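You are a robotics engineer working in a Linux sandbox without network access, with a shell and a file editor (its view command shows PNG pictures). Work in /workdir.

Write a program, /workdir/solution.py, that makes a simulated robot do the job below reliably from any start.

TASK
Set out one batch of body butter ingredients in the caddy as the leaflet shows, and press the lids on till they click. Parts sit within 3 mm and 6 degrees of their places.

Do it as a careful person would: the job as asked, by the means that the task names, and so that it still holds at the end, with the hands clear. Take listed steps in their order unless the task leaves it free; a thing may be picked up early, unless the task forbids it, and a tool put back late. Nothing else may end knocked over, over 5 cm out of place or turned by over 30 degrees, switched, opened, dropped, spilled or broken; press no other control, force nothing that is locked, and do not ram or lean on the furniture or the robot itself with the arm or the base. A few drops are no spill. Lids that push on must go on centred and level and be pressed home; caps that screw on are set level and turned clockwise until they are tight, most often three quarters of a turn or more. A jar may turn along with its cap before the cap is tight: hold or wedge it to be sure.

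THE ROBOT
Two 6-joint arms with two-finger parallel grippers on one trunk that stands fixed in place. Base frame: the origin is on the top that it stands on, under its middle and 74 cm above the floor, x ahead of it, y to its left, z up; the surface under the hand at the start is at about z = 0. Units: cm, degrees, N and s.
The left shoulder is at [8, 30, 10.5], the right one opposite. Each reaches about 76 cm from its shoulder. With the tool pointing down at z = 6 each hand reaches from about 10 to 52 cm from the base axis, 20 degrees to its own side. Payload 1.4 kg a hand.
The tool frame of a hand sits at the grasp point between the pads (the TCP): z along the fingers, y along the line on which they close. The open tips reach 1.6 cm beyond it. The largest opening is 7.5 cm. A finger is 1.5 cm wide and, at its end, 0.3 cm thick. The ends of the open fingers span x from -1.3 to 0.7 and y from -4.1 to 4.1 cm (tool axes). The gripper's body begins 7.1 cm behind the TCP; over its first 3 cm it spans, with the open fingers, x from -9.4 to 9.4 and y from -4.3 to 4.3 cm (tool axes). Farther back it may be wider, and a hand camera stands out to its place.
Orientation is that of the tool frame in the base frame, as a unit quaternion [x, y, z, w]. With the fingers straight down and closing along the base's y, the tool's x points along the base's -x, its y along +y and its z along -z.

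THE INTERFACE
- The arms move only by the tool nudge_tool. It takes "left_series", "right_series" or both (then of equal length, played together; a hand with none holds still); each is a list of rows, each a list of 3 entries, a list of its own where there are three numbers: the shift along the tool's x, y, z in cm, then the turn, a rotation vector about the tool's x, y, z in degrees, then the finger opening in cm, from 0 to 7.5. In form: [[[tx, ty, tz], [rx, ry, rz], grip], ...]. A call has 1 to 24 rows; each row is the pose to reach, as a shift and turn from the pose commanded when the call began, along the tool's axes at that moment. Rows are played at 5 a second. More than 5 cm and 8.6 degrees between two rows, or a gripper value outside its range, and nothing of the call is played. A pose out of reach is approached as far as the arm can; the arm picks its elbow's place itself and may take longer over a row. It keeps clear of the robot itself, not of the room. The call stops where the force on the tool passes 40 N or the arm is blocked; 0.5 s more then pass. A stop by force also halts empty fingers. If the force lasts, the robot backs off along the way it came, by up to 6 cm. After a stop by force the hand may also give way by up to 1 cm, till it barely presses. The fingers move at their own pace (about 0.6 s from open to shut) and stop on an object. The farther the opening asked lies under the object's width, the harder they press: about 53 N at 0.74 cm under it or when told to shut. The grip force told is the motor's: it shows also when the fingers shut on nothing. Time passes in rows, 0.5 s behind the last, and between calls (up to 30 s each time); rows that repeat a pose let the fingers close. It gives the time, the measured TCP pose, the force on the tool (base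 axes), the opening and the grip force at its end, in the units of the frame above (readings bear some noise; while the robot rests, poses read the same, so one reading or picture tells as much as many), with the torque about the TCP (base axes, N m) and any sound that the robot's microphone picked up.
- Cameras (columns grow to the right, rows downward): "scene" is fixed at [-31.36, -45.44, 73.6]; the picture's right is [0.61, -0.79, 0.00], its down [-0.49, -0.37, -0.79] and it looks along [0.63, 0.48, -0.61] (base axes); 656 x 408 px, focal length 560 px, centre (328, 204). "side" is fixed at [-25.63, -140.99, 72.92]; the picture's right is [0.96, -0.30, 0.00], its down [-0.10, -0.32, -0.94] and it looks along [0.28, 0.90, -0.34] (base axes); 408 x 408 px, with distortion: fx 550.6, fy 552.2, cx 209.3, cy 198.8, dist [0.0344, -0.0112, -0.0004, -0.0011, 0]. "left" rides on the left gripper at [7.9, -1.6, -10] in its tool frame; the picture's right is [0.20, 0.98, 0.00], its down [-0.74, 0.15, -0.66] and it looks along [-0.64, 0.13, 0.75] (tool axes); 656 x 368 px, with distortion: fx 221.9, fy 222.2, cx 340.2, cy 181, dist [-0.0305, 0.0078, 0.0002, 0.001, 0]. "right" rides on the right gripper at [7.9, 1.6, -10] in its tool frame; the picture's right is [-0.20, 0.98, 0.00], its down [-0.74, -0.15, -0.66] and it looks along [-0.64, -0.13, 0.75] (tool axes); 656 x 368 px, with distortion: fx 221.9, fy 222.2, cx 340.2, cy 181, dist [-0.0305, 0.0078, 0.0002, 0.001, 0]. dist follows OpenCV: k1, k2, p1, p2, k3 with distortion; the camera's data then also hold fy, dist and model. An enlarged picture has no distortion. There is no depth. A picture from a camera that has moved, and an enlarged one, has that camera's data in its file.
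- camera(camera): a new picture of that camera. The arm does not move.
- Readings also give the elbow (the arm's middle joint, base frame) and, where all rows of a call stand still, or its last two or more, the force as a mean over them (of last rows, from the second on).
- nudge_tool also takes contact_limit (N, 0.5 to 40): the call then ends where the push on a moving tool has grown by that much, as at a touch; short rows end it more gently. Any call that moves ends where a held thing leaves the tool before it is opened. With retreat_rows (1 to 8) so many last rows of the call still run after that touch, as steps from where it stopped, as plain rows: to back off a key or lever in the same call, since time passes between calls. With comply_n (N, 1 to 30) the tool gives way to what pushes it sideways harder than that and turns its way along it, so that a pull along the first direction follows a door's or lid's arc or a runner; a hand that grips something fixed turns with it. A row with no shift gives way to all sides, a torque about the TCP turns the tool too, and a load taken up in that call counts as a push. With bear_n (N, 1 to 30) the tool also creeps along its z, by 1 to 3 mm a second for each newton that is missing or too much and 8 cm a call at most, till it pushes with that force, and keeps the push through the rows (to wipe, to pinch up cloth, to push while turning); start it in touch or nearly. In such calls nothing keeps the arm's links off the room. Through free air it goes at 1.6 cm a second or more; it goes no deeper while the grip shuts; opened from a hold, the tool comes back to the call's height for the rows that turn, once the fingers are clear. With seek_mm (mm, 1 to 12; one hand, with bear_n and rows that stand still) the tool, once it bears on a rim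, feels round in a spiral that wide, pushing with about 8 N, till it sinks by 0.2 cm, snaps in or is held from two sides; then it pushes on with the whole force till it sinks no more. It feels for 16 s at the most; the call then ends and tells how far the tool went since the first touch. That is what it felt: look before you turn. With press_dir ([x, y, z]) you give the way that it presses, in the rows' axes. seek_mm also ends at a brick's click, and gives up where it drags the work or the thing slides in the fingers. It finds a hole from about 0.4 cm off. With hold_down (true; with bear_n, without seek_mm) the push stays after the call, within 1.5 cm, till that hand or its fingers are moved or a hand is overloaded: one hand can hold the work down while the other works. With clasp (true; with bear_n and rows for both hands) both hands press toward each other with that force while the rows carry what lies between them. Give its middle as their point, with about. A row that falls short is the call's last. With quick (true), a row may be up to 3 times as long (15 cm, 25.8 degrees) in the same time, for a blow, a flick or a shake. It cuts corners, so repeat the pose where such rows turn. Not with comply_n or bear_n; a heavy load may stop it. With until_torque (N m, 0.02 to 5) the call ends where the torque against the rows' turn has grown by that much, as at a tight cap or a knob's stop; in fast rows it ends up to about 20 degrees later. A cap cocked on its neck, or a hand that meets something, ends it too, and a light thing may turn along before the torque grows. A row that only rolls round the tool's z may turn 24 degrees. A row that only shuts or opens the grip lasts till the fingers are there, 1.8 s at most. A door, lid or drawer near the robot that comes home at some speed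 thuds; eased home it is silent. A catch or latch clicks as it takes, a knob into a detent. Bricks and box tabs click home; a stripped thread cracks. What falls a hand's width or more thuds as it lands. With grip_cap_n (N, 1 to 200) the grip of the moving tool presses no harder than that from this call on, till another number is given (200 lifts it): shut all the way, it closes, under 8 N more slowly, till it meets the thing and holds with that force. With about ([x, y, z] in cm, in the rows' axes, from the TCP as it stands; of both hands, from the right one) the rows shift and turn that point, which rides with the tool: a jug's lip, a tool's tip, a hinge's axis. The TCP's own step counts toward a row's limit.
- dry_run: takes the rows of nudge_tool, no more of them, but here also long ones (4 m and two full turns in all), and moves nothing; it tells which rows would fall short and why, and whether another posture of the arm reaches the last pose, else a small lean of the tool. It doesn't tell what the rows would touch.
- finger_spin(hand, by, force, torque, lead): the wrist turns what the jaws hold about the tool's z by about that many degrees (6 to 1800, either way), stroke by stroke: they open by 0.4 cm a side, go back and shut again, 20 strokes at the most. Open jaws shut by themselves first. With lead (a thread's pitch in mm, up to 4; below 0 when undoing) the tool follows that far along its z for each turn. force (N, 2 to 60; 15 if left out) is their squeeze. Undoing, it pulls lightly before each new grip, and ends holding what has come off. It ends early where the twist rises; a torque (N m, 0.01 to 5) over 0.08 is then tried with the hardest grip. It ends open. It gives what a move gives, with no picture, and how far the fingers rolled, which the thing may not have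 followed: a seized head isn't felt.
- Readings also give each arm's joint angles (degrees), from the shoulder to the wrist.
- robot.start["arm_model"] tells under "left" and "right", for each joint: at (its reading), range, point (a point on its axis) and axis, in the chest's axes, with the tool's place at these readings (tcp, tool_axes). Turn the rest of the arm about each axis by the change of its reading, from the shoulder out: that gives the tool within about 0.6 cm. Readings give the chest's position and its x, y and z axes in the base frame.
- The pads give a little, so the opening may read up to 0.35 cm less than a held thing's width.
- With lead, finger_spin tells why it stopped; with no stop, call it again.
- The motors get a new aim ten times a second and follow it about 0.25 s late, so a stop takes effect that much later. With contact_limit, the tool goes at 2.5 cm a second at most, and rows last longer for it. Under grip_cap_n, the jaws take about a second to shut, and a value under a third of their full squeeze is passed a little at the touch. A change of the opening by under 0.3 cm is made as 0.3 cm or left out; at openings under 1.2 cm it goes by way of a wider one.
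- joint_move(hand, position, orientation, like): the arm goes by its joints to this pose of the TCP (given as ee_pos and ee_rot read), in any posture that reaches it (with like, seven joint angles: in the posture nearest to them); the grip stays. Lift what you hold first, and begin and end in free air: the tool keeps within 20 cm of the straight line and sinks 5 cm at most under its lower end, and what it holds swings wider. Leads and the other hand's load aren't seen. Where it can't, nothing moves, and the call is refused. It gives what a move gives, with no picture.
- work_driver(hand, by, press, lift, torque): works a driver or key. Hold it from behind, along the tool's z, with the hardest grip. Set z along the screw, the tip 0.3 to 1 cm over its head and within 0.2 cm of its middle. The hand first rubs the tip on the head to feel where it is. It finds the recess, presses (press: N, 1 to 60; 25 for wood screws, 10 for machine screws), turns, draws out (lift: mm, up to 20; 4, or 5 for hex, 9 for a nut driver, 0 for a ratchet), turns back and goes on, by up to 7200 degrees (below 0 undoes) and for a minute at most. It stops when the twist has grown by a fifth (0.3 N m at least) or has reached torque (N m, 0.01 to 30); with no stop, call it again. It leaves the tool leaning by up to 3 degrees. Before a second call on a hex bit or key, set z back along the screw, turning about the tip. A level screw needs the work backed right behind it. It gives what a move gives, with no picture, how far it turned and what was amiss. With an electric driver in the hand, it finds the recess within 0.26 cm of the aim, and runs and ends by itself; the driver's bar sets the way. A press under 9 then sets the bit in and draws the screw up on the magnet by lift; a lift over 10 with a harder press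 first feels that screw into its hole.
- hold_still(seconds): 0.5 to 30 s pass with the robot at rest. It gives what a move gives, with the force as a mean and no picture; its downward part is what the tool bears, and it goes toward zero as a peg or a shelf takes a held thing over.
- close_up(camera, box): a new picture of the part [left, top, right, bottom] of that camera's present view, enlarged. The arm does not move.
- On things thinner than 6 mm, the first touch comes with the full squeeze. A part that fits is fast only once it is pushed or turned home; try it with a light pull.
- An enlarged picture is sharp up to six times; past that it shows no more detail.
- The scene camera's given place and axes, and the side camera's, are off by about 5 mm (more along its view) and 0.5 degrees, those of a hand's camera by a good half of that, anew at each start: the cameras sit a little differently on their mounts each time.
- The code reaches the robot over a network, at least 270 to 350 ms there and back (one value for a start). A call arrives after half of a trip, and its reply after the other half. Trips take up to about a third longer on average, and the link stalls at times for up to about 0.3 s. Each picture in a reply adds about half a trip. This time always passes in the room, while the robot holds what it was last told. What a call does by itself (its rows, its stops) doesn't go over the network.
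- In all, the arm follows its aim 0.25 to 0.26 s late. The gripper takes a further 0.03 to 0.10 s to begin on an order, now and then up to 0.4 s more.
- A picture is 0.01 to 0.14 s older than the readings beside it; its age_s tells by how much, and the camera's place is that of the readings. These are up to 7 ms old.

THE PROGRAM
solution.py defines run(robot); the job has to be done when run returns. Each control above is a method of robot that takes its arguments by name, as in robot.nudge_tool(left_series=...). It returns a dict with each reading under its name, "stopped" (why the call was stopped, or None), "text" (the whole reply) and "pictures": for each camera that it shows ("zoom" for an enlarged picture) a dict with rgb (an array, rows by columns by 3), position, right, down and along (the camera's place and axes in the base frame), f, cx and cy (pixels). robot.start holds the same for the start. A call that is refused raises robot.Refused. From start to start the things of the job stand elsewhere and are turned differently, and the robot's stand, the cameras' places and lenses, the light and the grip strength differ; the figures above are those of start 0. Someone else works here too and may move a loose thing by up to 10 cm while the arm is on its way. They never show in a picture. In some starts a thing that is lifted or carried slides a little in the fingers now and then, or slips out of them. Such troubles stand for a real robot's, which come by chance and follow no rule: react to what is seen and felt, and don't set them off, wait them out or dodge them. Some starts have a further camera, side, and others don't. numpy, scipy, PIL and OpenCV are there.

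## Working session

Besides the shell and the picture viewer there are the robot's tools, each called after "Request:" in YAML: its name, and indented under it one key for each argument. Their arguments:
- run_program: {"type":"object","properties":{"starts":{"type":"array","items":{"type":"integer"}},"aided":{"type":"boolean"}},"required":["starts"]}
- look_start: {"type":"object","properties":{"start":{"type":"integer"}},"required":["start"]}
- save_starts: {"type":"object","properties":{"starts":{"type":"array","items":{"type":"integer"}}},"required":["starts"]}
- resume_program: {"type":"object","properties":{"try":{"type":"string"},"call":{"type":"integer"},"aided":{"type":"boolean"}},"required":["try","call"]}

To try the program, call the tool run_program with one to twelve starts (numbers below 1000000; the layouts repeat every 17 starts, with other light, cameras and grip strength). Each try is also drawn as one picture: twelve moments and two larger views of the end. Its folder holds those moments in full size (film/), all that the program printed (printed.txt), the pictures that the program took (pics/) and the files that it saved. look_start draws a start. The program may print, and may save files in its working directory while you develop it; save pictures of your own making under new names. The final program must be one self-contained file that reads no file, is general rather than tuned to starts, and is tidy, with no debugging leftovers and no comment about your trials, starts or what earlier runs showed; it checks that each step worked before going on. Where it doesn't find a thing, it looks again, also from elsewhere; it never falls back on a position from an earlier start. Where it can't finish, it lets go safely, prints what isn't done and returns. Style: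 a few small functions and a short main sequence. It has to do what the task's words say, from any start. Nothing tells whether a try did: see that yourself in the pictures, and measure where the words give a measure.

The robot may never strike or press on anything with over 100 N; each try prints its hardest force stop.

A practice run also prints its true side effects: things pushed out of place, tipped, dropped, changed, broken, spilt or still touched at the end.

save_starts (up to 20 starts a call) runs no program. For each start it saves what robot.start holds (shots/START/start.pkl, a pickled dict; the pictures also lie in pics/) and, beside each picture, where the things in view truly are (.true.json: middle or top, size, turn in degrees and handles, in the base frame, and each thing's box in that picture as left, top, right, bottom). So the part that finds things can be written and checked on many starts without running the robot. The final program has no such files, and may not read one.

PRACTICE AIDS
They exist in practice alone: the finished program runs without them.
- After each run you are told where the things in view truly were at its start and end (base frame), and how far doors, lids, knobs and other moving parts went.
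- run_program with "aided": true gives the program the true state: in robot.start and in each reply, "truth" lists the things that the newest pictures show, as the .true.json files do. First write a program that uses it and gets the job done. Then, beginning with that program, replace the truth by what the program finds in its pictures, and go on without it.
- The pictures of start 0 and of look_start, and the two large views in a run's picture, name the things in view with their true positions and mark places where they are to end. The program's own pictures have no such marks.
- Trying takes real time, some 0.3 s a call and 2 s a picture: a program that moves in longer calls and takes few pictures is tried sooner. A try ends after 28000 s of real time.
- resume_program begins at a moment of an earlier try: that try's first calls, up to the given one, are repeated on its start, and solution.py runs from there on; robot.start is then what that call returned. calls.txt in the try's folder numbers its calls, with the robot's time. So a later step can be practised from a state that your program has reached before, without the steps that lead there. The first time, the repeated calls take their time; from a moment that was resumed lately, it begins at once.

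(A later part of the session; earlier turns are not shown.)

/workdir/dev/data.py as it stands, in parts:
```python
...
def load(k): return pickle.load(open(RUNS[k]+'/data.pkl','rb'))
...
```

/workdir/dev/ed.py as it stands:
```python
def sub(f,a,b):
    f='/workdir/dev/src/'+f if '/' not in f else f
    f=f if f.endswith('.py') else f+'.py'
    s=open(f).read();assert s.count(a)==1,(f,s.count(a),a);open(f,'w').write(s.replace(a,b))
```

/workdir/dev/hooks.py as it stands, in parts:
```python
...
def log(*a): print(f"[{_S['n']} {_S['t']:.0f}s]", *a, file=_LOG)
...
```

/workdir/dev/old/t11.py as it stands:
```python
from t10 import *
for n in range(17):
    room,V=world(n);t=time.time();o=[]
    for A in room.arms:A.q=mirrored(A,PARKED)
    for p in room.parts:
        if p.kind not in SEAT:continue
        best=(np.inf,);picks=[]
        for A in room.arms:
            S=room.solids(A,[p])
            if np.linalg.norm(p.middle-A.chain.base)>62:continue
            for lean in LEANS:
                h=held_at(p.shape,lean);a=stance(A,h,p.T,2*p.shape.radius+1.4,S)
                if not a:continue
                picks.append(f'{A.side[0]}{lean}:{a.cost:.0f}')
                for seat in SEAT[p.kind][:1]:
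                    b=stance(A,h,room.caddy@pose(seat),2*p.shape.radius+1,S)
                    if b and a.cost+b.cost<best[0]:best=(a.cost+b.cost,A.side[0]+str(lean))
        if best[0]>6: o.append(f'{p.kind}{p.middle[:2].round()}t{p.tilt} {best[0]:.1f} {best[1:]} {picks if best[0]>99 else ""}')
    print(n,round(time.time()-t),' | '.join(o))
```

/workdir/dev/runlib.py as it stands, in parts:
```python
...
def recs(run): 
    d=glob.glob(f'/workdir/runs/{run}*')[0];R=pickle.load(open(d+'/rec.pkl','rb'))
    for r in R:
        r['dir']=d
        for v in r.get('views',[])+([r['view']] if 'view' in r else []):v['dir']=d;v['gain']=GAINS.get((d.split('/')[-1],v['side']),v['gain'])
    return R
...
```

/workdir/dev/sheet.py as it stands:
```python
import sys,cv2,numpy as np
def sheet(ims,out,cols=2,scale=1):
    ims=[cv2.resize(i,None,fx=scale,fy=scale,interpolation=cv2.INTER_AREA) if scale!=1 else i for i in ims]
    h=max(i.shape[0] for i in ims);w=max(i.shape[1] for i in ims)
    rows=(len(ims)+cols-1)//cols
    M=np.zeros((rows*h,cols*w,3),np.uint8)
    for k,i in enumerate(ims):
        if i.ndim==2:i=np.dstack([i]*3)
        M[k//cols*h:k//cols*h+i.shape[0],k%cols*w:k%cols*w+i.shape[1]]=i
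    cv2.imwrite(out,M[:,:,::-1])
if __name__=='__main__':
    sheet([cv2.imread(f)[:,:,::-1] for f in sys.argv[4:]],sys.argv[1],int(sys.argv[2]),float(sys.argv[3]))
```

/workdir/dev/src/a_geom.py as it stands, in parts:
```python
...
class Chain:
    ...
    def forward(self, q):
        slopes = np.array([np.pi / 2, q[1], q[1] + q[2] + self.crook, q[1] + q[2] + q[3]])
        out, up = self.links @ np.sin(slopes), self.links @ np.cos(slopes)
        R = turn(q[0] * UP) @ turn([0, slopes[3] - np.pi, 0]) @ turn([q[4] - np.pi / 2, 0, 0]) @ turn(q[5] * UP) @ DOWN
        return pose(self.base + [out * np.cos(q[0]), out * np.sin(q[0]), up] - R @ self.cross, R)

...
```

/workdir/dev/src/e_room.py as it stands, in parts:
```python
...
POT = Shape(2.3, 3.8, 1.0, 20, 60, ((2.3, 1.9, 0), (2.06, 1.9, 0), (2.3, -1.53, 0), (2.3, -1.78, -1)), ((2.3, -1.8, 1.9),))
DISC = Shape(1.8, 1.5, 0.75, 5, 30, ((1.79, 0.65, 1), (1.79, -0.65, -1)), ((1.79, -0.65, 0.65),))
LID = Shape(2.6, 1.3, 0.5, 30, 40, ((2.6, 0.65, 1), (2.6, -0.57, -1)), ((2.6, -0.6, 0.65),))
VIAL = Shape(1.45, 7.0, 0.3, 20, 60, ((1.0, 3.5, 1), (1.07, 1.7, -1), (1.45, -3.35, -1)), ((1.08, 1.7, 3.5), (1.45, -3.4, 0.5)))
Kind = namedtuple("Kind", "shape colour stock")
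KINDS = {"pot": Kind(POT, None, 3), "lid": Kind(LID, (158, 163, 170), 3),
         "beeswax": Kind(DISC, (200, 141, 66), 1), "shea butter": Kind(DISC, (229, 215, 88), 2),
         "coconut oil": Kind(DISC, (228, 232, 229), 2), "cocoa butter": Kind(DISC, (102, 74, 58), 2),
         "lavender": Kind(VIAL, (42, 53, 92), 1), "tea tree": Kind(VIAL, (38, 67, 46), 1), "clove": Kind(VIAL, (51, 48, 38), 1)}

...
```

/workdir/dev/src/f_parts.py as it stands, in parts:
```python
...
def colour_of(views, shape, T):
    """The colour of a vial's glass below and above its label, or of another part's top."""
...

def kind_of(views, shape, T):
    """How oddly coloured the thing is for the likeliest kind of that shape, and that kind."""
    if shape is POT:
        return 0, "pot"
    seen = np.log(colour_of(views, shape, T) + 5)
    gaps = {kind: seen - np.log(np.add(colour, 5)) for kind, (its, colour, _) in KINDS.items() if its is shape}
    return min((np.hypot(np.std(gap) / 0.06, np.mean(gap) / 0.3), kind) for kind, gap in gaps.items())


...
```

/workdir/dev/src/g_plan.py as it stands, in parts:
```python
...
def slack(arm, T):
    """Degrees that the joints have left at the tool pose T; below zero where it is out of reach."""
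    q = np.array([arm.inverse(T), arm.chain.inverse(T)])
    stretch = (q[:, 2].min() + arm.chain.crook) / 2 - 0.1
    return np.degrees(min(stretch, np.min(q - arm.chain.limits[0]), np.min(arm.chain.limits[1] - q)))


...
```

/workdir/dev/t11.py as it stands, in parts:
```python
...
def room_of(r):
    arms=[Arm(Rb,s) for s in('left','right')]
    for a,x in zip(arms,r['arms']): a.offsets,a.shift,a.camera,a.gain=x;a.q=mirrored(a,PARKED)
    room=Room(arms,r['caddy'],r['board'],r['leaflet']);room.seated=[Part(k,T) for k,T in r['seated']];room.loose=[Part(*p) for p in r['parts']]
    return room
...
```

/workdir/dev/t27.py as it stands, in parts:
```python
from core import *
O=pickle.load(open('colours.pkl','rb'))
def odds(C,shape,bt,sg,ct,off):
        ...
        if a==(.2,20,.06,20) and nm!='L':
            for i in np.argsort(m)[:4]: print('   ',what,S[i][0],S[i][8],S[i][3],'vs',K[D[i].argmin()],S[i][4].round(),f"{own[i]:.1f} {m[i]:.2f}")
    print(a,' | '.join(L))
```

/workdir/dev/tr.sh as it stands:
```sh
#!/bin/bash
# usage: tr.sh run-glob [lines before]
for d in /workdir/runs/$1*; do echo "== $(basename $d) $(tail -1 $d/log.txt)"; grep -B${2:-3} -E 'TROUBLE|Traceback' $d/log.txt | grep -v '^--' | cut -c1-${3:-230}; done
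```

```bash
cd /workdir/dev; python - <<'E'
from ed import sub
sub('f_parts.py','''def kind_of(views, shape, T):
    """How oddly coloured the thing is for the likeliest kind of that shape, and that kind."""
    if shape is POT:
        return 0, "pot"
    seen = np.log(colour_of(views, shape, T) + 5)
    gaps = {kind: seen - np.log(np.add(colour, 5)) for kind, (its, colour, _) in KINDS.items() if its is shape}
    return min((np.hypot(np.std(gap) / 0.06, np.mean(gap) / 0.3), kind) for kind, gap in gaps.items())
''','''def oddness(seen, usual):
    """How unlike the usual colour the seen one is, beyond what shade and sheen account for."""
    gap, sheen = np.log((seen + 5) / usual), 20 / np.array(usual)
    return np.sqrt(gap @ np.linalg.solve(0.27 ** 2 + np.outer(sheen, sheen) + 0.08 ** 2 * np.eye(3), gap))


def kind_of(views, shape, T):
    """How oddly coloured the thing is for the likeliest kind of that shape, and that kind."""
    if shape is POT:
        return 0, "pot"
    seen = colour_of(views, shape, T)
    return min((oddness(seen, colour), kind) for kind, (its, colour, _) in KINDS.items() if its is shape)
''')
sub('e_room.py','''(LID, (158, 163, 170), 3),
         "beeswax": Kind(DISC, (200, 141, 66), 1), "shea butter": Kind(DISC, (229, 215, 88), 2),
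         "coconut oil": Kind(DISC, (228, 232, 229), 2), "cocoa butter": Kind(DISC, (102, 74, 58), 2),
         "lavender": Kind(VIAL, (42, 53, 92), 1), "tea tree": Kind(VIAL, (38, 67, 46), 1), "clove": Kind(VIAL, (51, 48, 38), 1)}''',
'''(LID, (160, 164, 169), 3),
         "beeswax": Kind(DISC, (205, 150, 72), 1), "shea butter": Kind(DISC, (228, 215, 95), 2),
         "coconut oil": Kind(DISC, (233, 237, 234), 2), "cocoa butter": Kind(DISC, (107, 80, 64), 2),
         "lavender": Kind(VIAL, (46, 59, 106), 1), "tea tree": Kind(VIAL, (41, 75, 52), 1), "clove": Kind(VIAL, (56, 53, 43), 1)}''')
E
cat > t28.py <<'E'
from core import *
O=pickle.load(open('colours.pkl','rb'))
for what,shape,nm in (('survey',DISC,'D'),('inspect',DISC,'D'),('pick',DISC,'D'),('survey',VIAL,'V'),('inspect',VIAL,'V'),('survey',LID,'L'),('inspect',LID,'L')):
    S=[o for o in O if o[1]==what and o[3] and KINDS[o[3]].shape is shape and o[6]>.3 and o[4].sum()>0]
    K=[k for k in KINDS if KINDS[k].shape is shape];D=np.array([[oddness(o[4],KINDS[k].colour) for k in K] for o in S]);own=np.array([D[i,K.index(o[3])] for i,o in enumerate(S)])
    for i,o in enumerate(S): D[i,K.index(o[3])]=99
    m=D.min(1)/np.maximum(own,.5)
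    print(what,nm,np.percentile(own,[50,95,100]).round(1))
    if nm!='L':
        for i in np.argsort(m)[:4]: print('   ',what,S[i][0],S[i][8],S[i][3],'vs',K[D[i].argmin()],S[i][4].round(),f"{own[i]:.1f} {m[i]:.2f}")
E
python t28.py
```

```text
survey D [0.4 1.2 2.5]
    survey 020_start206 131 shea butter vs beeswax [186. 172. 106.] 2.4 1.05
    survey 021_start219 2 shea butter vs beeswax [166. 149.  49.] 1.9 1.25
    survey 019_start189 157 shea butter vs beeswax [204. 213. 126.] 2.5 1.33
    survey 021_start219 91 shea butter vs beeswax [184. 165.  55.] 1.7 1.37
inspect D [0.6 1.4 2. ]
    inspect 021_start219 231 shea butter vs beeswax [197. 176.  57.] 1.8 1.35
    inspect 020_start190 205 shea butter vs beeswax [193. 175.  58.] 1.7 1.49
    inspect 019_start195 213 shea butter vs beeswax [217. 222. 123.] 2.0 1.54
    inspect 020_start203 185 shea butter vs beeswax [197. 176.  63.] 1.3 1.67
pick D [1.2 2.3 3. ]
    pick 016_start140 194 beeswax vs cocoa butter [109.  77.  49.] 3.0 0.60
    pick 018_start174 250 beeswax vs cocoa butter [116.  83.  52.] 2.8 0.65
    pick 020_start192 194 shea butter vs beeswax [108.  96.  34.] 2.6 0.99
    pick 016_start139 264 shea butter vs beeswax [117. 105.  39.] 2.3 1.05
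survey V [0.7 2.3 2.8]
    survey 019_start195 820 tea tree vs clove [42. 61. 44.] 1.7 2.10
    survey 019_start189 183 tea tree vs clove [49. 70. 51.] 1.6 2.17
    survey 019_start195 28 tea tree vs clove [46. 67. 49.] 1.5 2.31
    survey 020_start206 151 tea tree vs clove [45. 65. 49.] 1.5 2.34
inspect V [1.4 2.7 3. ]
    inspect 020_start203 505 tea tree vs clove [135. 136. 137.] 2.5 0.89
    inspect 020_start203 465 tea tree vs clove [83. 95. 87.] 2.0 1.10
    inspect 021_start212 596 tea tree vs clove [58. 73. 60.] 1.9 1.35
    inspect 019_start195 1063 tea tree vs clove [40. 55. 43.] 2.0 1.62
survey L [0.5 1.3 4. ]
inspect L [0.6 1.7 2.3]
```

```bash
cd /workdir/dev; cat > t29.py <<'E'
from core import *
O=pickle.load(open('colours.pkl','rb'))
def odd(C,c,bt,sg):
    c=np.array(c,float);w=sg/c;S=np.linalg.inv(bt**2+np.outer(w,w)+np.eye(3)*.08**2);d=np.log((C+5)/c);return np.sqrt(((d@S)*d).sum(1))
for P in [dict(),{'beeswax':(205,146,70),'shea butter':(222,207,86)},{'beeswax':(210,151,74),'shea butter':(218,203,85)}]:
  for bt,sg in [(.27,20),(.35,20),(.35,30),(.45,30),(.3,40)]:
    L=[]
    for what,shape in (('survey',DISC),('inspect',DISC),('survey',VIAL),('inspect',VIAL)):
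        S=[o for o in O if o[1]==what and o[3] and KINDS[o[3]].shape is shape and o[6]>.3 and o[4].sum()>0];C=np.array([o[4] for o in S])
        K=[k for k in KINDS if KINDS[k].shape is shape];D=np.array([odd(C,P.get(k,KINDS[k].colour),bt,sg) for k in K]).T;own=np.array([D[i,K.index(o[3])] for i,o in enumerate(S)])
        for i,o in enumerate(S): D[i,K.index(o[3])]=99
        m=D.min(1)/np.maximum(own,.5);T=np.array([o[3] for o in S])
        L.append(what[:3]+' '+' '.join(f"{k[:4]} {m[T==k].min():.2f}" for k in K if (T==k).any()))
    print(bt,sg,' | '.join(L))
  print()
E
python t29.py
```

```text
0.27 20 sur bees 1.73 shea 1.05 coco 1.93 coco 3.78 | ins bees 1.72 shea 1.35 coco 3.00 coco 8.58 | sur lave 2.89 tea  2.10 clov 2.36 | ins lave 1.70 tea  0.89
0.35 20 sur bees 1.62 shea 1.08 coco 1.76 coco 3.41 | ins bees 1.76 shea 1.34 coco 3.75 coco 7.72 | sur lave 3.12 tea  2.25 clov 2.20 | ins lave 1.84 tea  0.85
0.35 30 sur bees 1.79 shea 1.07 coco 1.41 coco 3.60 | ins bees 1.80 shea 1.69 coco 2.85 coco 6.89 | sur lave 3.24 tea  2.39 clov 2.10 | ins lave 1.90 tea  0.87
0.45 30 sur bees 1.67 shea 1.11 coco 1.31 coco 3.34 | ins bees 1.83 shea 1.68 coco 2.85 coco 6.12 | sur lave 3.41 tea  2.60 clov 1.93 | ins lave 2.06 tea  0.85
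0.3 40 sur bees 1.95 shea 1.04 coco 1.27 coco 3.87 | ins bees 1.80 shea 1.87 coco 2.25 coco 7.18 | sur lave 3.06 tea  2.31 clov 2.18 | ins lave 1.82 tea  0.87

0.27 20 sur bees 1.78 shea 1.03 coco 1.93 coco 3.78 | ins bees 1.33 shea 1.44 coco 3.00 coco 8.52 | sur lave 2.89 tea  2.10 clov 2.36 | ins lave 1.70 tea  0.89
0.35 20 sur bees 1.67 shea 1.05 coco 1.76 coco 3.41 | ins bees 1.35 shea 1.45 coco 3.75 coco 7.65 | sur lave 3.12 tea  2.25 clov 2.20 | ins lave 1.84 tea  0.85
0.35 30 sur bees 1.90 shea 1.09 coco 1.41 coco 3.58 | ins bees 1.39 shea 1.66 coco 2.85 coco 6.80 | sur lave 3.24 tea  2.39 clov 2.10 | ins lave 1.90 tea  0.87
0.45 30 sur bees 1.78 shea 1.12 coco 1.31 coco 3.32 | ins bees 1.40 shea 1.67 coco 2.85 coco 6.01 | sur lave 3.41 tea  2.60 clov 1.93 | ins lave 2.06 tea  0.85
0.3 40 sur bees 2.09 shea 1.09 coco 1.27 coco 3.84 | ins bees 1.39 shea 1.85 coco 2.25 coco 7.07 | sur lave 3.06 tea  2.31 clov 2.18 | ins lave 1.82 tea  0.87

0.27 20 sur bees 1.79 shea 1.04 coco 1.93 coco 3.78 | ins bees 1.41 shea 1.45 coco 3.00 coco 8.61 | sur lave 2.89 tea  2.10 clov 2.36 | ins lave 1.70 tea  0.89
0.35 20 sur bees 1.70 shea 1.06 coco 1.76 coco 3.41 | ins bees 1.42 shea 1.45 coco 3.75 coco 7.73 | sur lave 3.12 tea  2.25 clov 2.20 | ins lave 1.84 tea  0.85
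0.35 30 sur bees 1.89 shea 1.11 coco 1.41 coco 3.65 | ins bees 1.44 shea 1.68 coco 2.85 coco 6.92 | sur lave 3.24 tea  2.39 clov 2.10 | ins lave 1.90 tea  0.87
0.45 30 sur bees 1.78 shea 1.14 coco 1.31 coco 3.39 | ins bees 1.45 shea 1.69 coco 2.85 coco 6.13 | sur lave 3.41 tea  2.60 clov 1.93 | ins lave 2.06 tea  0.85
0.3 40 sur bees 2.04 shea 1.12 coco 1.27 coco 3.93 | ins bees 1.44 shea 1.87 coco 2.25 coco 7.22 | sur lave 3.06 tea  2.31 clov 2.18 | ins lave 1.82 tea  0.87
```

```bash
cd /workdir/dev; grep -n "def oddness" -A 14 src/f_parts.py; grep -n "def balance_colours" -A 8 src/d_calib.py; grep -n "def sight" -A 8 src/i_skills.py; grep -n "^KINDS" -A 4 src/e_room.py
```

```text
68:def oddness(seen, usual):
69-    """How unlike the usual colour the seen one is, beyond what shade and sheen account for."""
70-    gap, sheen = np.log((seen + 5) / usual), 20 / np.array(usual)
71-    return np.sqrt(gap @ np.linalg.solve(0.27 ** 2 + np.outer(sheen, sheen) + 0.08 ** 2 * np.eye(3), gap))
72-
73-
74-def kind_of(views, shape, T):
75-    """How oddly coloured the thing is for the likeliest kind of that shape, and that kind."""
76-    if shape is POT:
77-        return 0, "pot"
78-    seen = colour_of(views, shape, T)
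79-    return min((oddness(seen, colour), kind) for kind, (its, colour, _) in KINDS.items() if its is shape)
80-
81-
82-def rests(room, shape, fallen):
1:def balance_colours(arm, pictures):
2-    """Sets the camera's gains so that the board, the least red of the large things, shows its usual green."""
3-    pixels = np.concatenate([cv2.blur(p["rgb"], (4, 4))[::4, ::4].reshape(-1, 3) for p in pictures]).astype(float)
4-    pixels = pixels[pixels[:, 1] > 60]
5-    redness = pixels[:, 0] / pixels[:, 1]
6-    arm.gain = np.array([116, 145, 133]) / np.median(pixels[redness < 1.1 * np.percentile(redness, 3)], 0)
7-
8-
9-def calibrate_camera(arm, pictures):
49:def sight(arm, part, spread, trust=0.0, sunk=False):
50-    """The part as an enlarged view shows it near where it is expected. The foot of a sunk one does not count."""
51-    view = arm.look(part.middle, np.hypot(part.shape.radius, part.shape.height / 2) + 0.5 + 1.5 * spread[0])
52-    score, T = locate(view, part.shape._replace(rings=part.shape.rings[:-1]) if sunk else part.shape, part.T, spread, trust)
53-    odd, kind = kind_of([view], part.shape, T)
54-    return Part(kind if odd < 2.2 else part.kind, T, score)
55-
56-
57-def holds(arm):
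63:KINDS = {"pot": Kind(POT, None, 3), "lid": Kind(LID, (160, 164, 169), 3),
64-         "beeswax": Kind(DISC, (205, 150, 72), 1), "shea butter": Kind(DISC, (228, 215, 95), 2),
65-         "coconut oil": Kind(DISC, (233, 237, 234), 2), "cocoa butter": Kind(DISC, (107, 80, 64), 2),
66-         "lavender": Kind(VIAL, (46, 59, 106), 1), "tea tree": Kind(VIAL, (41, 75, 52), 1), "clove": Kind(VIAL, (56, 53, 43), 1)}
67-
```

```bash
cd /workdir/dev; for s in 208 219 221 205 212; do echo "== $s"; ./tr.sh 021_start$s 5 260; done
```

```text
== 208
== 021_start208 [712 1417s] END real 1422s cpu 112s
[66 143s]    sight/see_seated pot 0.68 [39.34 29.08  4.28] moved [-0.08  0.05  0.07] 1deg err [0.14 0.08 0.18] tilt 0/0
[66 143s] PLAN pot [33.67  9.44  3.14] left lean 10 cost 1.1 -> [8.2 3.6 0.6]
[68 148s]    sight/inspect pot 0.69 [33.61  9.47  3.37] moved [-0.05  0.03  0.23] 2deg err [ 0.01 -0.03  0.47] tilt 1/0
[70 153s]   lower done [33.52  9.56  7.87] open 6.21 0.1328346436730444
[71 153s]    sight/pick pot 0.06 [33.42  8.62  3.61] moved [-0.19 -0.85  0.24] 6deg err [1.12 4.42 0.71] tilt 6/0
[71 153s] TROUBLE the pot is not where it was
[421 784s]    caddy share 1.00 seen 0.40 [35.77 29.05  3.67] yaw -90.3 tilt 0.3
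[422 784s]    sight/see_seated lid 0.91 [39.32 37.3   5.98] moved [-0.01  0.01  0.  ] 0deg err [ 0.12 -0.    0.18] tilt 0/0
[422 784s] PLAN lid [45.66 -4.74  1.38] left lean 40 cost 1.9 -> [0.  3.6 2.3]
[424 790s]    sight/inspect lid 0.70 [45.51 -5.02  2.27] moved [-0.15 -0.28  0.88] 3deg err [-0.09 -0.32  0.77] tilt 17/19
[426 796s]   lower done [45.39 -5.34  7.05] open 6.91 1.129951269755774
[426 796s] TROUBLE something is in the way
[465 883s] survey caddy [35.71 29.03] cocoa butter 0.63 [37.  49.3  1.8] 2; clove 0.50 [21.8 37.7  4.5] 1; cocoa butter 0.44 [44.5 56.8  1.9] 5; tea tree 0.37 [12.9 15.5  1.7] 93; lavender 0.32 [13.3 20.4  1.6] 88; lid 0.30 [45.6 -5.   1.5] 19
[465 883s] PLAN lid [45.61 -4.97  1.52] left lean 30 cost 4.4 -> [0.  3.6 2.3]
[467 909s]    sight/inspect lid 0.72 [45.67 -5.01  2.45] moved [ 0.05 -0.04  0.92] 8deg err [ 0.07 -0.31  0.95] tilt 17/19
[467 909s] PLAN lid [45.67 -5.01  2.45] left lean 40 cost 8.0 -> [0.  3.6 2.3]
[468 911s] TROUBLE the arm was stopped on its way
== 219
== 021_start219 [630 1166s] END real 1220s cpu 81s
[66 144s]    sight/see_seated pot 0.74 [39.28 17.1   4.35] moved [-0.15  0.01  0.12] 0deg err [ 0.18 -0.1   0.25] tilt 0/0
[66 144s] PLAN pot [42.6  -9.75  3.03] right lean 20 cost 1.0 -> [8.2 3.6 0.6]
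[69 153s]    sight/inspect pot 0.69 [42.43 -9.31  2.93] moved [-0.18  0.45 -0.11] 3deg err [-0.07  0.09  0.03] tilt 0/0
[71 158s]   lower done [42.12 -9.48  7.29] open 6.21 0.047123493318994084
[72 158s]    sight/pick pot 0.09 [42.52 -9.27  3.17] moved [0.1  0.03 0.24] 13deg err [ 2.42 -1.67  0.27] tilt 13/0
[72 158s] TROUBLE the pot is not where it was
[398 747s]    caddy share 1.00 seen 0.33 [35.91  8.8   3.69] yaw -90.2 tilt 0.5
[398 747s]    caddy share 1.00 seen 0.33 [35.91  8.8   3.67] yaw -90.2 tilt 0.6
[399 747s]    sight/see_seated lid 0.89 [39.48  0.61  6.19] moved [-0.01 -0.06  0.11] 0deg err [ 0.18 -0.09  0.29] tilt 0/0
[399 747s] PLAN lid [ 28.37 -21.82   1.71] left lean 30 cost 1.6 -> [-8.2  3.6  2.3]
[401 752s]    sight/inspect lid 0.61 [ 28.74 -21.75   2.27] moved [0.37 0.07 0.55] 1deg err [ 0.24 -0.35  0.57] tilt 1/0
[402 754s] TROUBLE the arm was stopped on its way
== 221
== 021_start221 [557 963s] END real 1030s cpu 59s
[249 437s]   lower done [17.24 41.39  5.98] open 5.2 0.23615361382780425
[250 437s]    sight/pick coconut oil 0.85 [16.9  41.53  1.89] moved [-0.11  0.09  0.02] 0deg err [ 0.1  -0.27  0.09] tilt 0/0
[253 443s]    settle 3 calls [-0.03 -0.04  0.04]
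[254 445s]   lower done [16.86 41.42  3.47] open 5.2 0.07897631604309555
[256 450s]   ! nudge_tool {} stopped: stopped in row 3 (left hand): the held thing left the tool; the commanded pose is now the measured one [] [-1.4, 0.4, -1.2] [17.44, 40.05, 7.21] 2.53
[257 452s] TROUBLE the coconut oil is not in the hand
== 205
== 021_start205 [587 1070s] END real 1135s cpu 56s
[40 99s]   lower done [ 42.34 -20.26   7.32] open 6.19 0.1226715069882141
[41 99s]    sight/pick pot 0.66 [ 42.56 -20.32   2.91] moved [0.02 0.01 0.01] 0deg err [-0.04  0.18  0.01] tilt 0/0
[44 105s]    settle 3 calls [ 0.06 -0.02  0.11]
[45 107s]   lower done [ 42.32 -20.36   4.69] open 6.19 0.13173407140456225
[47 112s]   ! nudge_tool {} stopped: stopped in row 3 (right hand): the held thing left the tool; the commanded pose is now the measured one [] [1.5, 0.8, -0.2] [42.32, -20.61, 8.25] 3.58
[48 113s] TROUBLE the pot is not in the hand
== 212
== 021_start212 [674 1313s] END real 1313s cpu 87s
[73 155s]    settle 3 calls [ 0.07 -0.    0.03]
[74 157s]   lower done [ 23.86 -25.17   4.78] open 6.21 0.06770867788616255
[77 161s]    sight/see_load pot 0.52 [ 24.08 -25.04   7.08] moved [ 0.02 -0.02 -0.01] 0deg err [-0.02 -0.04 -0.12] tilt 0/0
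[77 161s]   pick done [ 23.84 -25.17   8.84] open 4.42 
[78 164s]   ! nudge_tool {} stopped: stopped in row 5 (right hand): the held thing left the tool; the commanded pose is now the measured one [] [-1.8, -0.4, -0.9] [28.63, -21.82, 17.03] 3.54
[78 164s] TROUBLE the arm was stopped on its way
[211 421s]    sight/see_seated beeswax 0.71 [39.08  6.95  3.41] moved [-0.17 -0.03  0.04] 1deg err [ 0.08 -0.15  0.01] tilt 1/0
[211 421s] PLAN shea butter [29.11 26.49  1.82] left lean 20 cost 1.0 -> [ 0.   3.6 -0.1]
[213 426s]    sight/inspect shea butter 0.85 [29.08 26.6   1.78] moved [-0.03  0.1  -0.04] 3deg err [-0.02  0.1  -0.02] tilt 1/0
[215 432s]   lower done [28.66 26.55  5.89] open 5.2 0.12106781276583975
[216 432s]    sight/pick shea butter 0.03 [29.19 26.94  1.97] moved [0.11 0.35 0.19] 4deg err [ 7.09 -0.66  0.17] tilt 3/0
[216 432s] TROUBLE the shea butter is not where it was
[479 934s]    sight/pick lid 0.77 [ 16.57 -33.23   1.4 ] moved [-0.05  0.08  0.05] 11deg err [-0.13 -0.23 -0.  ] tilt 25/16
[481 938s]    settle 2 calls [ 0.11 -0.08 -0.01]
[482 940s]   ! nudge_tool {'contact_limit': 10} stopped:  ["right hand out of reach, approached as far as the arm can: row 1 (row 1: the arm would meet the robot's body; short by 0.4 cm and 0.0 degrees)"] [2.0, -1.1, 1.0] [16.64, -33.15, 5.41] 6.81
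[483 941s]   ! nudge_tool {'contact_limit': 10} stopped:  ["right hand out of reach, approached as far as the arm can: row 1 (row 1: the arm would meet the robot's body; short by 0.5 cm and 0.0 degrees)"] [1.8, -0.8, 1.5] [16.64, -33.16, 5.41] 6.81
[483 941s]   lower done [ 16.47 -32.93   5.21] open 6.81 2.470173665068936
[483 941s] TROUBLE the fingers do not get round the lid
```

```bash
cd /workdir/dev; sed -n '/^\[465/,/^\[5[0-9][0-9].*PLAN/p' ../runs/021_start208/log.txt | grep -v "caddy share" | cut -c1-260 | head -30; grep -n "^46[6-9] \|^42[5-7] " ../runs/021_start208/calls.txt | cut -c1-300; grep "^40[1-3] " ../runs/021_start219/calls.txt | cut -c1-300;  grep "^\[40[1-9]" ../runs/021_start219/log.txt | cut -c1-300; cat src/b_arm.py; cat src/g_plan.py
```

```text
[465 883s] survey caddy [35.71 29.03] cocoa butter 0.63 [37.  49.3  1.8] 2; clove 0.50 [21.8 37.7  4.5] 1; cocoa butter 0.44 [44.5 56.8  1.9] 5; tea tree 0.37 [12.9 15.5  1.7] 93; lavender 0.32 [13.3 20.4  1.6] 88; lid 0.30 [45.6 -5.   1.5] 19
[465 883s] PLAN lid [45.61 -4.97  1.52] left lean 30 cost 4.4 -> [0.  3.6 2.3]
[467 909s]    sight/inspect lid 0.72 [45.67 -5.01  2.45] moved [ 0.05 -0.04  0.92] 8deg err [ 0.07 -0.31  0.95] tilt 17/19
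[467 909s] PLAN lid [45.67 -5.01  2.45] left lean 40 cost 8.0 -> [0.  3.6 2.3]
[468 911s] TROUBLE the arm was stopped on its way
[507 997s] survey caddy [35.71 29.12] cocoa butter 0.65 [36.9 49.2  1.9] 4; clove 0.61 [21.7 37.7  4.6] 0; cocoa butter 0.60 [44.4 56.6  1.8] 1; tea tree 0.39 [12.9 15.7  1.6] 91; lavender 0.38 [13.3 20.4  1.5] 89; lid 0.36 [45.6 -4.8  1.4] 18
[507 997s] PLAN lid [45.59 -4.76  1.43] left lean 40 cost 10.9 -> [0.  3.6 2.3]
425:425 792.1 s nudge_tool
426:426 795.6 s nudge_tool
427:427 797.3 s nudge_tool
466:466 908.7 s nudge_tool
467:467 909.1 s close_up
468:468 911.3 s nudge_tool
469:469 913.0 s nudge_tool
401 751.9 s close_up
402 753.6 s nudge_tool
403 755.1 s nudge_tool
[401 752s]    sight/inspect lid 0.61 [ 28.74 -21.75   2.27] moved [0.37 0.07 0.55] 1deg err [ 0.24 -0.35  0.57] tilt 1/0
[402 754s] TROUBLE the arm was stopped on its way
PLAY = np.radians([0.21, 0.45, 0.48, 0.32, 0.3, 0.3])  # how far a joint trails its command
STICK = np.array([1.5, 12, 12, 6, 6, 6])  # lead taken up for each unit of motion after a reversal
OPEN = 7.5


class Trouble(Exception):
    """A step has not worked."""


def check(condition, complaint):
    if not condition:
        raise Trouble(complaint)


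class Arm:
    """Moves one arm. Poses are true ones: the readings, corrected by the arm's calibration."""

    def __init__(self, robot, side):
        self.robot, self.side = robot, side
        self.chain = Chain(robot.start, side)
        self.offsets, self.shift, self.gain = np.zeros(6), np.zeros(3), np.ones(3)
        self.lag, self.grip, self.load, self.clicks = np.zeros(6), OPEN, None, 0
        self.read(robot.start)
        self.lens = lens = robot.start["pictures"][side]
        axes = Rotation.from_matrix(np.array([lens["right"], lens["down"], lens["along"]]).T).as_matrix()
        self.camera = np.linalg.inv(self.reading) @ pose(lens["position"], axes)

    def read(self, reply):
        R = Rotation.from_quat(reply[self.side + "_ee_rot"]).as_matrix()
        self.reading = pose(reply[self.side + "_ee_pos"], R)
        self.q = self.chain.inverse(self.reading)
        self.opening = reply[self.side + "_opening"]
        self.clicks += bool(re.search("heard:.*(snap|click)", reply.get("text", "")))

    def forward(self, q):
        return pose(self.shift) @ self.chain.forward(q + self.offsets)

    def inverse(self, T):
        return self.chain.inverse(pose(-self.shift) @ T) - self.offsets

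    @property
    def tool(self):
        return self.forward(self.q)

    def nudge(self, steps, **options):
        """One call through these poses in the tool's axes; False if it was stopped."""
        rows = [[step[:3, 3].tolist(), np.degrees(turn_of(step[:3, :3])).tolist(), float(self.grip)] for step in steps]
        try:
            reply = self.robot.nudge_tool(**{self.side + "_series": rows}, **options)
        except self.robot.Refused:
            return False
        self.read(reply)
        return not reply["stopped"]

    def play(self, joints, **options):
        """One call through these joint readings, each joint led by its play; False if it did not get there."""
        origin = np.linalg.inv(self.chain.forward(self.q + self.lag))
        steps, lag, last = [], self.lag, self.q
        for q in joints:
            lag, last = np.clip(lag + STICK * (q - last), -PLAY, PLAY), q
            steps.append(origin @ self.chain.forward(q + lag))
        went_on = self.nudge(steps, **options)
        self.lag = np.clip(lag + (last - self.q) * (np.abs(lag) < PLAY), -PLAY, PLAY) * went_on
        return went_on and distance(self.chain.forward(last), self.reading) < 1.5

    def follow(self, corners, pace=3.5, **options):
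        """Goes through these joint readings at so many cm a row."""
        way = np.vstack([np.linspace(a, b, 12) for a, b in zip([self.q, *corners], corners)])
        poses = [self.chain.forward(q) for q in way]
        rows = np.cumsum([0] + [max(distance(a, b) / pace, twist(a, b) / 0.095) + 1e-6 for a, b in zip(poses, poses[1:])])
        at = np.linspace(0, rows[-1], int(rows[-1]) + 2)[1:]
        joints = np.array([np.interp(at, rows, column) for column in way.T]).T
        return all(self.play([*part, part[-1]], **options) for part in np.array_split(joints, len(joints) // 23 + 1))

    def line(self, tool, pace=2.0, **options):
        """Goes straight to the tool pose."""
        now = self.tool
        change = np.r_[tool[:3, 3] - now[:3, 3], turn_of(tool[:3, :3] @ now[:3, :3].T)]
        return self.follow([self.inverse(nudged(now, share * change)) for share in (0.25, 0.5, 0.75, 1)], pace, **options)

    def settle(self, tool, within):
        """Comes that near the tool pose with the joints' play taken up, so that it can go straight down from there."""
        q = self.inverse(tool)
        back = np.copysign(0.011, q - self.inverse(above(tool, -1)))
        self.follow([q + back], 1)
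        for _ in range(4):
            self.play([q + share * back for share in (1, 1, 0.5, 0, 0)])
            if distance(self.tool, tool) < within:
                break

    def fingers(self, opening, **options):
        self.grip = opening
        self.nudge([pose()] * 2, **options)

    def bear(self, force):
        """Pushes along the fingers with that force for a few seconds, and draws back till the soft joints have let off."""
        height = self.tool[2, 3]
        self.nudge([pose()] * 16, bear_n=force)
        for _ in range(5):
            self.nudge([pose(-back * UP) for back in (0.7, 1.4, 2, 2)])
            if self.tool[2, 3] > height + 1:
                break

    def snap(self, box=(0, 0, 656, 368)):
        return self.robot.close_up(camera=self.side, box=[int(b) for b in box])["pictures"]["zoom"], self.q, self.opening

    def view(self, picture, q, opening):
        view = View(picture, self.forward(q) @ self.camera, self.gain)
        for piece in hand_pieces(opening):
            view.hide(carry(self.forward(q), piece))
        return view

    def look(self, point=None, radius=4.0):
        """The whole view, or an enlarged one of that much around a point."""
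        if point is None:
            return self.view(*self.snap())
        whole = View(self.lens, self.tool @ self.camera)
        half = np.clip(radius * whole.scale(point) * np.array([1.3, 1]), [40, 31], [239, 184])
        middle = np.clip(whole.project(point), half, [656, 368] - half)
        return self.view(*self.snap(np.r_[middle - half, middle + half]))
RISE = 4.0  # the straight way down to a grasp or a seat
TRAVEL = 10.0  # the height that the hand and its load keep on their way
READY = np.radians([0, -15, 105, 76, 90, 0])
RIM = 2.5  # of a seated pot, over the caddy's top
SHY = 1.7  # the gap to the robot itself that is surely allowed
DETOUR = 12.0  # the cost from which a part is rather put down and taken anew
Stance = namedtuple("Stance", "cost tool")
Plan = namedtuple("Plan", "cost arm lean held part goal spot", defaults=[None] * 6)
NO_STANCE, NO_PLAN = Stance(np.inf, None), Plan(np.inf)
cost_of = attrgetter("cost")


def slack(arm, T):
    """Degrees that the joints have left at the tool pose T; below zero where it is out of reach."""
    q = np.array([arm.inverse(T), arm.chain.inverse(T)])
    stretch = (q[:, 2].min() + arm.chain.crook) / 2 - 0.1
    return np.degrees(min(stretch, np.min(q - arm.chain.limits[0]), np.min(arm.chain.limits[1] - q)))


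def held_at(height, lean, short=0.0):
    """A part's pose in the tool's axes: the pads at that height, so far short of its axis, and leaning to it by so many degrees."""
    R = turn([0, -np.radians(lean), 0]) @ DOWN
    return np.linalg.inv(pose([-short * np.sign(lean), 0, height] - 0.9 * R[:, 2], R))


def stance(space, held, T, like=None):
    """The best tool pose that has the held part at T, of all turns about its axis; like is an earlier choice to keep to."""
    arm, best, ease = space.arm, NO_STANCE, 0 if like is None else 0.3
    for yaw in np.radians(np.arange(0, 360, 10)):
        tool = T @ pose(R=turn(yaw * UP)) @ np.linalg.inv(held)
        spare = -1 if tool[2, 2] > -0.45 or slack(arm, tool) < 1 else min(slack(arm, tool), slack(arm, above(tool, RISE)))
        if spare < 2 - 3 * ease:
            continue
        q = arm.inverse(tool)
        cost = 6 / spare + q[5] ** 2 * 0.3 + (q[4] - np.pi / 2) ** 2 + 6 * tool[2, 1] ** 2 + 2 * (1 + tool[2, 2])
        cost += 0 if like is None else 6 * twist(tool, like)
        if cost > best.cost or space.headroom(tool) < -0.15:
            continue
        own, gap = np.add(space.gaps([arm.inverse(above(tool, rise)) for rise in (0, RISE / 2, RISE)]), ease)
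        if min(own, gap) > 0:
            best = min(best, Stance(cost + 2 * max(0, SHY - own) + 0.5 / (gap + 0.15), tool), key=cost_of)
    return best


def mouth(goal):
    """How far above its seat a part is when its foot enters the well or meets the pot's rim."""
    return goal.shape.height / 2 + RIM * (goal.shape in (DISC, LID)) - goal.middle[2]


def drop(goal):
    """How far above its seat a part is let go."""
    return max(0, mouth(goal) - 0.55) if goal.shape is DISC else 0


def take_stance(room, arm, held, part, like=None):
    return stance(Space(room, arm, 2 * part.shape.radius + 1.6, [part]), held, part.T, like)


def seat_stance(room, arm, held, goal, leaving=None, like=None):
    space = Space(room, arm, 2 * goal.shape.radius + 1.0, [leaving, *room.under(goal)])
    return stance(space, held, room.caddy @ pose(drop(goal) * UP) @ goal.T, like)


def spot_stance(room, arm, held, spot, leaving=None):
    return stance(Space(room, arm, 2 * spot.shape.radius + 1.0, [leaving]), held, pose(0.4 * UP) @ spot.T)


def press_stance(room, goal):
    """The arm and the tool pose that have the shut fingertips most upright on the middle of the part."""
    ways = [(arm, lean, stance(Space(room, arm, 0, room.under(goal)), held_at(goal.shape.height / 2 + 0.7, lean), room.caddy @ goal.T))
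            for arm in room.arms for lean in range(0, 35, 5)]
    arm, _, best = min(ways, key=lambda way: way[2].cost + way[1] / 10)
    return arm, best.tool


def grips(room, part):
    """The ways to take the part, best first. Shallow grips come in where room is tight; what has failed before costs more."""
    found, failed = [], room.failed_at(part)
    arms = [arm for arm in room.arms if np.linalg.norm(part.middle - arm.chain.base) < 66]
    for short, step in ((0, 10), (0.5, 5), (0.9, 5)):
        for arm, lean in product(arms, range(-90, 91, step)):
            held, doubt = held_at(part.shape.hold, lean, short), 2 * short + 20 * max(0, 0.35 - part.score)
            doubt += sum(1 + 3 * (old.arm is arm and old.lean == lean) for old in failed)
            found.append(Plan(take_stance(room, arm, held, part).cost + doubt, arm, lean, held, part))
        if any(grip.cost < 4 for grip in found):
            break
    return sorted((grip for grip in found if grip.cost < np.inf), key=cost_of)


def direct_plan(room, ways, goal):
    """The best of the ways to take a part that brings it to the goal in that one grip."""
    best = NO_PLAN
    for grip in ways:
        if grip.part.kind == goal.kind and abs(grip.lean) <= goal.shape.lean and grip.cost + 0.5 < best.cost:
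            hard_to_see = goal.shape is VIAL and not -15 < grip.lean < 35
            cost = grip.cost + seat_stance(room, grip.arm, grip.held, goal, grip.part).cost + DETOUR * hard_to_see
            best = min(best, grip._replace(cost=cost, goal=goal), key=cost_of)
    return best


def free_spots(room, part):
    """Poses on the board, roomy and near ones first, in which the part can be let go: upright, tipped a little, or lying."""
    places = carry(room.board, [(u, v, BOARD_TOP) for u in range(-10, 11, 5) for v in range(-27, 28, 6)])
    others = np.vstack([room.tops()[2:], room.things([part])])
    gaps = np.array([clearance(others, np.array([(x, y, 2.5, part.shape.radius)])) for x, y, _ in places])
    order = [k for k in np.argsort(np.linalg.norm(places - part.middle, axis=1) / 10 - np.minimum(gaps, 6)) if gaps[k] > 2.5]
    for tilt in [0] + ([] if part.T[2, 2] > 0.99 else [np.pi / 2] if part.shape is VIAL else [0.5, np.pi / 2]):
        for k, heading in product(order, np.radians(np.arange(0, 360, 45 if tilt else 360))):
            yield room.grounded(Part(part.kind, standing(places[k], turn(heading * UP) @ turn([0, tilt, 0]) @ UP)))


def relay_plan(room, ways, goal):
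    """The best way to bring a part to a free spot from which a new grip takes it to the goal."""
    def by_way_of(grip, spot):
        return grip._replace(cost=grip.cost + spot_stance(room, grip.arm, grip.held, spot, grip.part).cost, spot=spot)

    found = []
    for spot in free_spots(room, ways[0].part):
        plan = min((by_way_of(grip, spot) for grip in ways), key=cost_of)
        if plan.cost < np.inf:
            found.append(plan._replace(cost=plan.cost + direct_plan(room, grips(room, room.settled(spot)), goal).cost))
        if sum(plan.cost < np.inf for plan in found) >= 8:
            break
    return min(found, key=cost_of, default=NO_PLAN)


def next_plan(room, goals):
    """Shares the loose parts out among the goals, and gives the easiest of these moves."""
    ways = [grips(room, part) for part in room.loose if any(part.kind == goal.kind for goal in goals)]
    pairs = [[(direct_plan(room, way, goal), way, goal) for way in ways if way] for goal in goals]
    costs = np.array([[min(plan.cost, DETOUR + way[0].cost + 99 * (way[0].part.kind != goal.kind)) for plan, way, goal in row] for row in pairs])
    for row, column in sorted(zip(*linear_sum_assignment(costs)), key=lambda at: costs[at]):
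        plan, way, goal = pairs[row][column]
        if plan.cost > costs[row, column] < 99:
            plan = min(plan, relay_plan(room, way, goal), key=cost_of)
        if plan.cost < np.inf:
            return plan
    return NO_PLAN


def lifted(space, q, height):
    """Joints that have the hand at that height: further out where the arm is in its own way, leaning where its reach asks."""
    arm, outward = space.arm, np.array([np.cos(q[0]), np.sin(q[0]), 0])
    rise, room_needed = max(0, height - space.lowest(q)), min(SHY, space.own_gap(q))
    for out, lean in product((0, 3, 6, 9), np.radians(np.arange(0, 60, 3))):
        T = nudged(arm.forward(q), np.r_[rise * UP + out * outward, lean * np.cross(outward, UP)])
        if slack(arm, T) > 1 and all(space.own_gap(step) > room_needed - 0.01 for step in np.linspace(arm.inverse(T), q, 4)[:3]):
            return arm.inverse(T)
    return np.clip(q - [0, rise / 45, 0, 0, 0, 0], *arm.chain.limits)


def way_over(space, q):
    """The least gap and the corners of the roomiest way up and across till the tool is over its pose at q."""
    best = (-np.inf, None)
    for extra in (0, 3, 7):
        first, last = (lifted(space, end, TRAVEL + extra) for end in (space.arm.q, q))
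        drawn_in = np.r_[(first[0] + last[0]) / 2, READY[1:]]
        for corners in ([first, last], [first, drawn_in, last]):
            own, gap = space.gaps(np.vstack([np.linspace(a, b, 16) for a, b in zip(corners, corners[1:])]))
            gap = min(gap, own + 1 - SHY)
            if gap > best[0] + 0.2:
                best = gap, corners
            if best[0] > 0.95:
                return best
    return best
```

```bash
cd /workdir/dev; cat > t30.py <<'E'
from t11 import *
for run,n in (('021_start208',468),('021_start219',402),('021_start208',426)):
    R=recs(run);room=room_of([r for r in R if r['what']=='survey'][0])
    for r in R:
        if r['what']=='play' and n-2<=r['n']<=n:
            a=room.arms[r['side']=='right'];J=r['joints']
            print(run,r['n'],r['who'],r['stopped'],len(J),'\n q0',np.degrees(r['q0']),'\n want',np.degrees(J[-1]),'\n got',np.degrees(r['q']),a.chain.forward(J[-1])[:3,3],a.chain.forward(r['q'])[:3,3],'slack',slack(a,a.forward(J[-1])))
    print(np.degrees(a.chain.limits))
E
python t30.py; cat src/a_geom.py | sed -n 1,200p
```

```text
021_start208 466 ['go_to_look', 'travel', 'travel', 'follow', '<genexpr>'] None 22 
 q0 [ 45.    -9.63 102.98  79.78  89.5   -0.22] 
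 want [-46.56  50.75  33.42  78.81 101.17 -19.8 ] 
 got [-46.81  49.78  34.18  78.41 101.29 -19.87] [43.17 -2.42 12.04] [43.01 -2.5  12.52] slack 4.1036156572997164
021_start208 468 ['go_to_look', 'travel', 'travel', 'follow', '<genexpr>'] None 3 
 q0 [-46.81  49.78  34.18  78.41 101.29 -19.87] 
 want [-42.06  39.96  53.77  64.64  91.56 -20.21] 
 got [-41.94  40.48  56.27  63.93  91.98 -20.16] [43.55 -1.21 11.3 ] [43.26 -0.65  9.67] slack 14.279053068179845
[[-148.  -88.    2.  -88.    2. -118.]
 [ 173.  118.  175.   88.  178.  118.]]
021_start219 400 ['go_to_look', 'travel', 'travel', 'follow', '<genexpr>'] None 9 
 q0 [-42.16  35.21  61.07  69.44  89.6    4.1 ] 
 want [-69.22  36.46  60.26  48.89  93.77  10.13] 
 got [-69.31  37.89  59.76  49.54  94.05   9.97] [ 25.01 -19.17  12.53] [ 25.   -19.12  11.46] slack 16.076286726656914
021_start219 402 ['approach', 'travel', 'travel', 'follow', '<genexpr>'] None 3 
 q0 [-69.31  37.89  59.76  49.54  94.05   9.97] 
 want [-68.44  46.5   44.42  51.79  94.04   9.07] 
 got [-68.32  45.8   42.52  52.12  94.08   8.98] [ 27.34 -22.68  12.51] [ 27.6  -22.95  14.31] slack 7.1303838839464655
[[-148.  -88.    2.  -88.    2. -118.]
 [ 173.  118.  175.   88.  178.  118.]]
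021_start208 425 ['approach', 'travel', 'travel', 'follow', '<genexpr>'] None 3 
 q0 [-40.58  38.25  55.36  64.57  85.99 -31.67] 
 want [-41.12  52.51  32.    73.55  85.25 -28.82] 
 got [-40.93  53.88  30.87  75.41  85.5  -28.6 ] [45.82 -3.77 11.03] [45.61 -3.28 10.25] slack 3.3910221274274246
021_start208 426 ['g', 'lower', 'line', 'follow', '<genexpr>'] None 4 
 q0 [-40.93  53.88  30.87  75.41  85.5  -28.6 ] 
 want [-41.13  51.95  46.84  62.28  85.25 -28.82] 
 got [-41.17  50.66  47.5   60.66  85.01 -29.  ] [45.74 -3.7   4.86] [46.09 -4.14  5.78] slack 10.809449756384382
[[-148.  -88.    2.  -88.    2. -118.]
 [ 173.  118.  175.   88.  178.  118.]]
import re
from collections import namedtuple
from contextlib import contextmanager, suppress
from functools import cached_property, lru_cache
from itertools import chain, product
from operator import attrgetter

import cv2
import numpy as np
from scipy.ndimage import distance_transform_edt, gaussian_filter1d
from scipy.optimize import least_squares, linear_sum_assignment
from scipy.spatial.transform import Rotation

UP = np.array([0.0, 0.0, 1.0])
DOWN = np.diag([-1.0, 1.0, -1.0])
RING = np.array([(np.cos(a), np.sin(a), 0) for a in np.radians(np.arange(0, 360, 30))])


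def unit(v):
    return v / np.maximum(np.linalg.norm(v, axis=-1, keepdims=True), 1e-9)


def turn(vector):
    return cv2.Rodrigues(np.asarray(vector, float))[0]


def turn_of(R):
    return Rotation.from_matrix(R).as_rotvec()


def yaw_of(T):
    return np.arctan2(T[1, 0], T[0, 0])


def pose(place=(0, 0, 0), R=np.eye(3)):
    T = np.eye(4)
    T[:3, :3], T[:3, 3] = R, place
    return T


def carry(T, points):
    return np.asarray(points, float) @ T[:3, :3].T + T[:3, 3]


def standing(place, axis=UP):
    """A round thing's pose from its middle and axis."""
    normal = np.cross(UP, axis) + [1e-6, 0, 0]
    return pose(place, turn(unit(normal) * np.arctan2(np.linalg.norm(normal), axis[2])))


def angle(a, b):
    """Degrees between two unit vectors."""
    return np.degrees(np.arccos(np.clip(a @ b, -1, 1)))


def distance(a, b):
    return np.linalg.norm(a[:3, 3] - b[:3, 3])


def twist(a, b):
    """Radians between two poses."""
    return np.linalg.norm(turn_of(a[:3, :3].T @ b[:3, :3]))


def above(tool, rise):
    """The tool so far out in the direction nearest to straight up that runs along the pads."""
    return pose(rise * unit(UP - tool[2, 1] * tool[:3, 1])) @ tool


def nudged(T, x):
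    """T shifted by x[:3] and turned about its own origin by x[3:], in the outer axes."""
    return pose(T[:3, 3] + x[:3], turn(x[3:6]) @ T[:3, :3])


class Chain:
    """The kinematics of one arm: a turn, three parallel bends, a sideways bend and a roll."""

    def __init__(self, start, side):
        model = start["arm_model"][side]
        points = np.array(model["point"]) + start["chest position"]
        shoulder, elbow, wrist = points[[1, 3, 4]]
        tool = pose(np.add(model["tcp"], start["chest position"]), np.array(model["tool_axes"]).T)
        cross = points[6] + np.dot(points[5] - points[6], model["axis"][6]) * np.array(model["axis"][6])
        self.base = np.r_[points[0, :2], shoulder[2]]
        self.links = np.linalg.norm([shoulder - self.base, elbow - shoulder, wrist - elbow, cross - wrist], axis=1)
        self.crook = np.arccos(unit(elbow - shoulder) @ unit(wrist - elbow)) - np.radians(model["at"][3])
        self.cross = carry(np.linalg.inv(tool), cross) * [1, 0, 1]
        self.limits = np.radians(np.array(model["range"])[[0, 1, 3, 4, 5, 6]].T)

    def forward(self, q):
        slopes = np.array([np.pi / 2, q[1], q[1] + q[2] + self.crook, q[1] + q[2] + q[3]])
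        out, up = self.links @ np.sin(slopes), self.links @ np.cos(slopes)
        R = turn(q[0] * UP) @ turn([0, slopes[3] - np.pi, 0]) @ turn([q[4] - np.pi / 2, 0, 0]) @ turn(q[5] * UP) @ DOWN
        return pose(self.base + [out * np.cos(q[0]), out * np.sin(q[0]), up] - R @ self.cross, R)

    def inverse(self, T):
        x, y, up = carry(T, self.cross) - self.base
        swing = np.arctan2(y, x)
        R = turn(-swing * UP) @ T[:3, :3] @ DOWN
        pitch, side, roll = np.arctan2(R[0, 2], R[2, 2]), -np.arcsin(R[1, 2]), np.arctan2(R[1, 0], R[1, 1])
        offset, upper, fore, last = self.links
        out, up = np.hypot(x, y) - offset + last * np.sin(pitch), up + last * np.cos(pitch)
        bend = np.arccos(np.clip((out ** 2 + up ** 2 - upper ** 2 - fore ** 2) / (2 * upper * fore), -1, 1))
        shoulder = np.arctan2(out, up) - np.arctan2(fore * np.sin(bend), upper + fore * np.cos(bend))
        elbow = bend - self.crook
        return np.array([swing, shoulder, elbow, pitch + np.pi - shoulder - elbow, side + np.pi / 2, roll])
```

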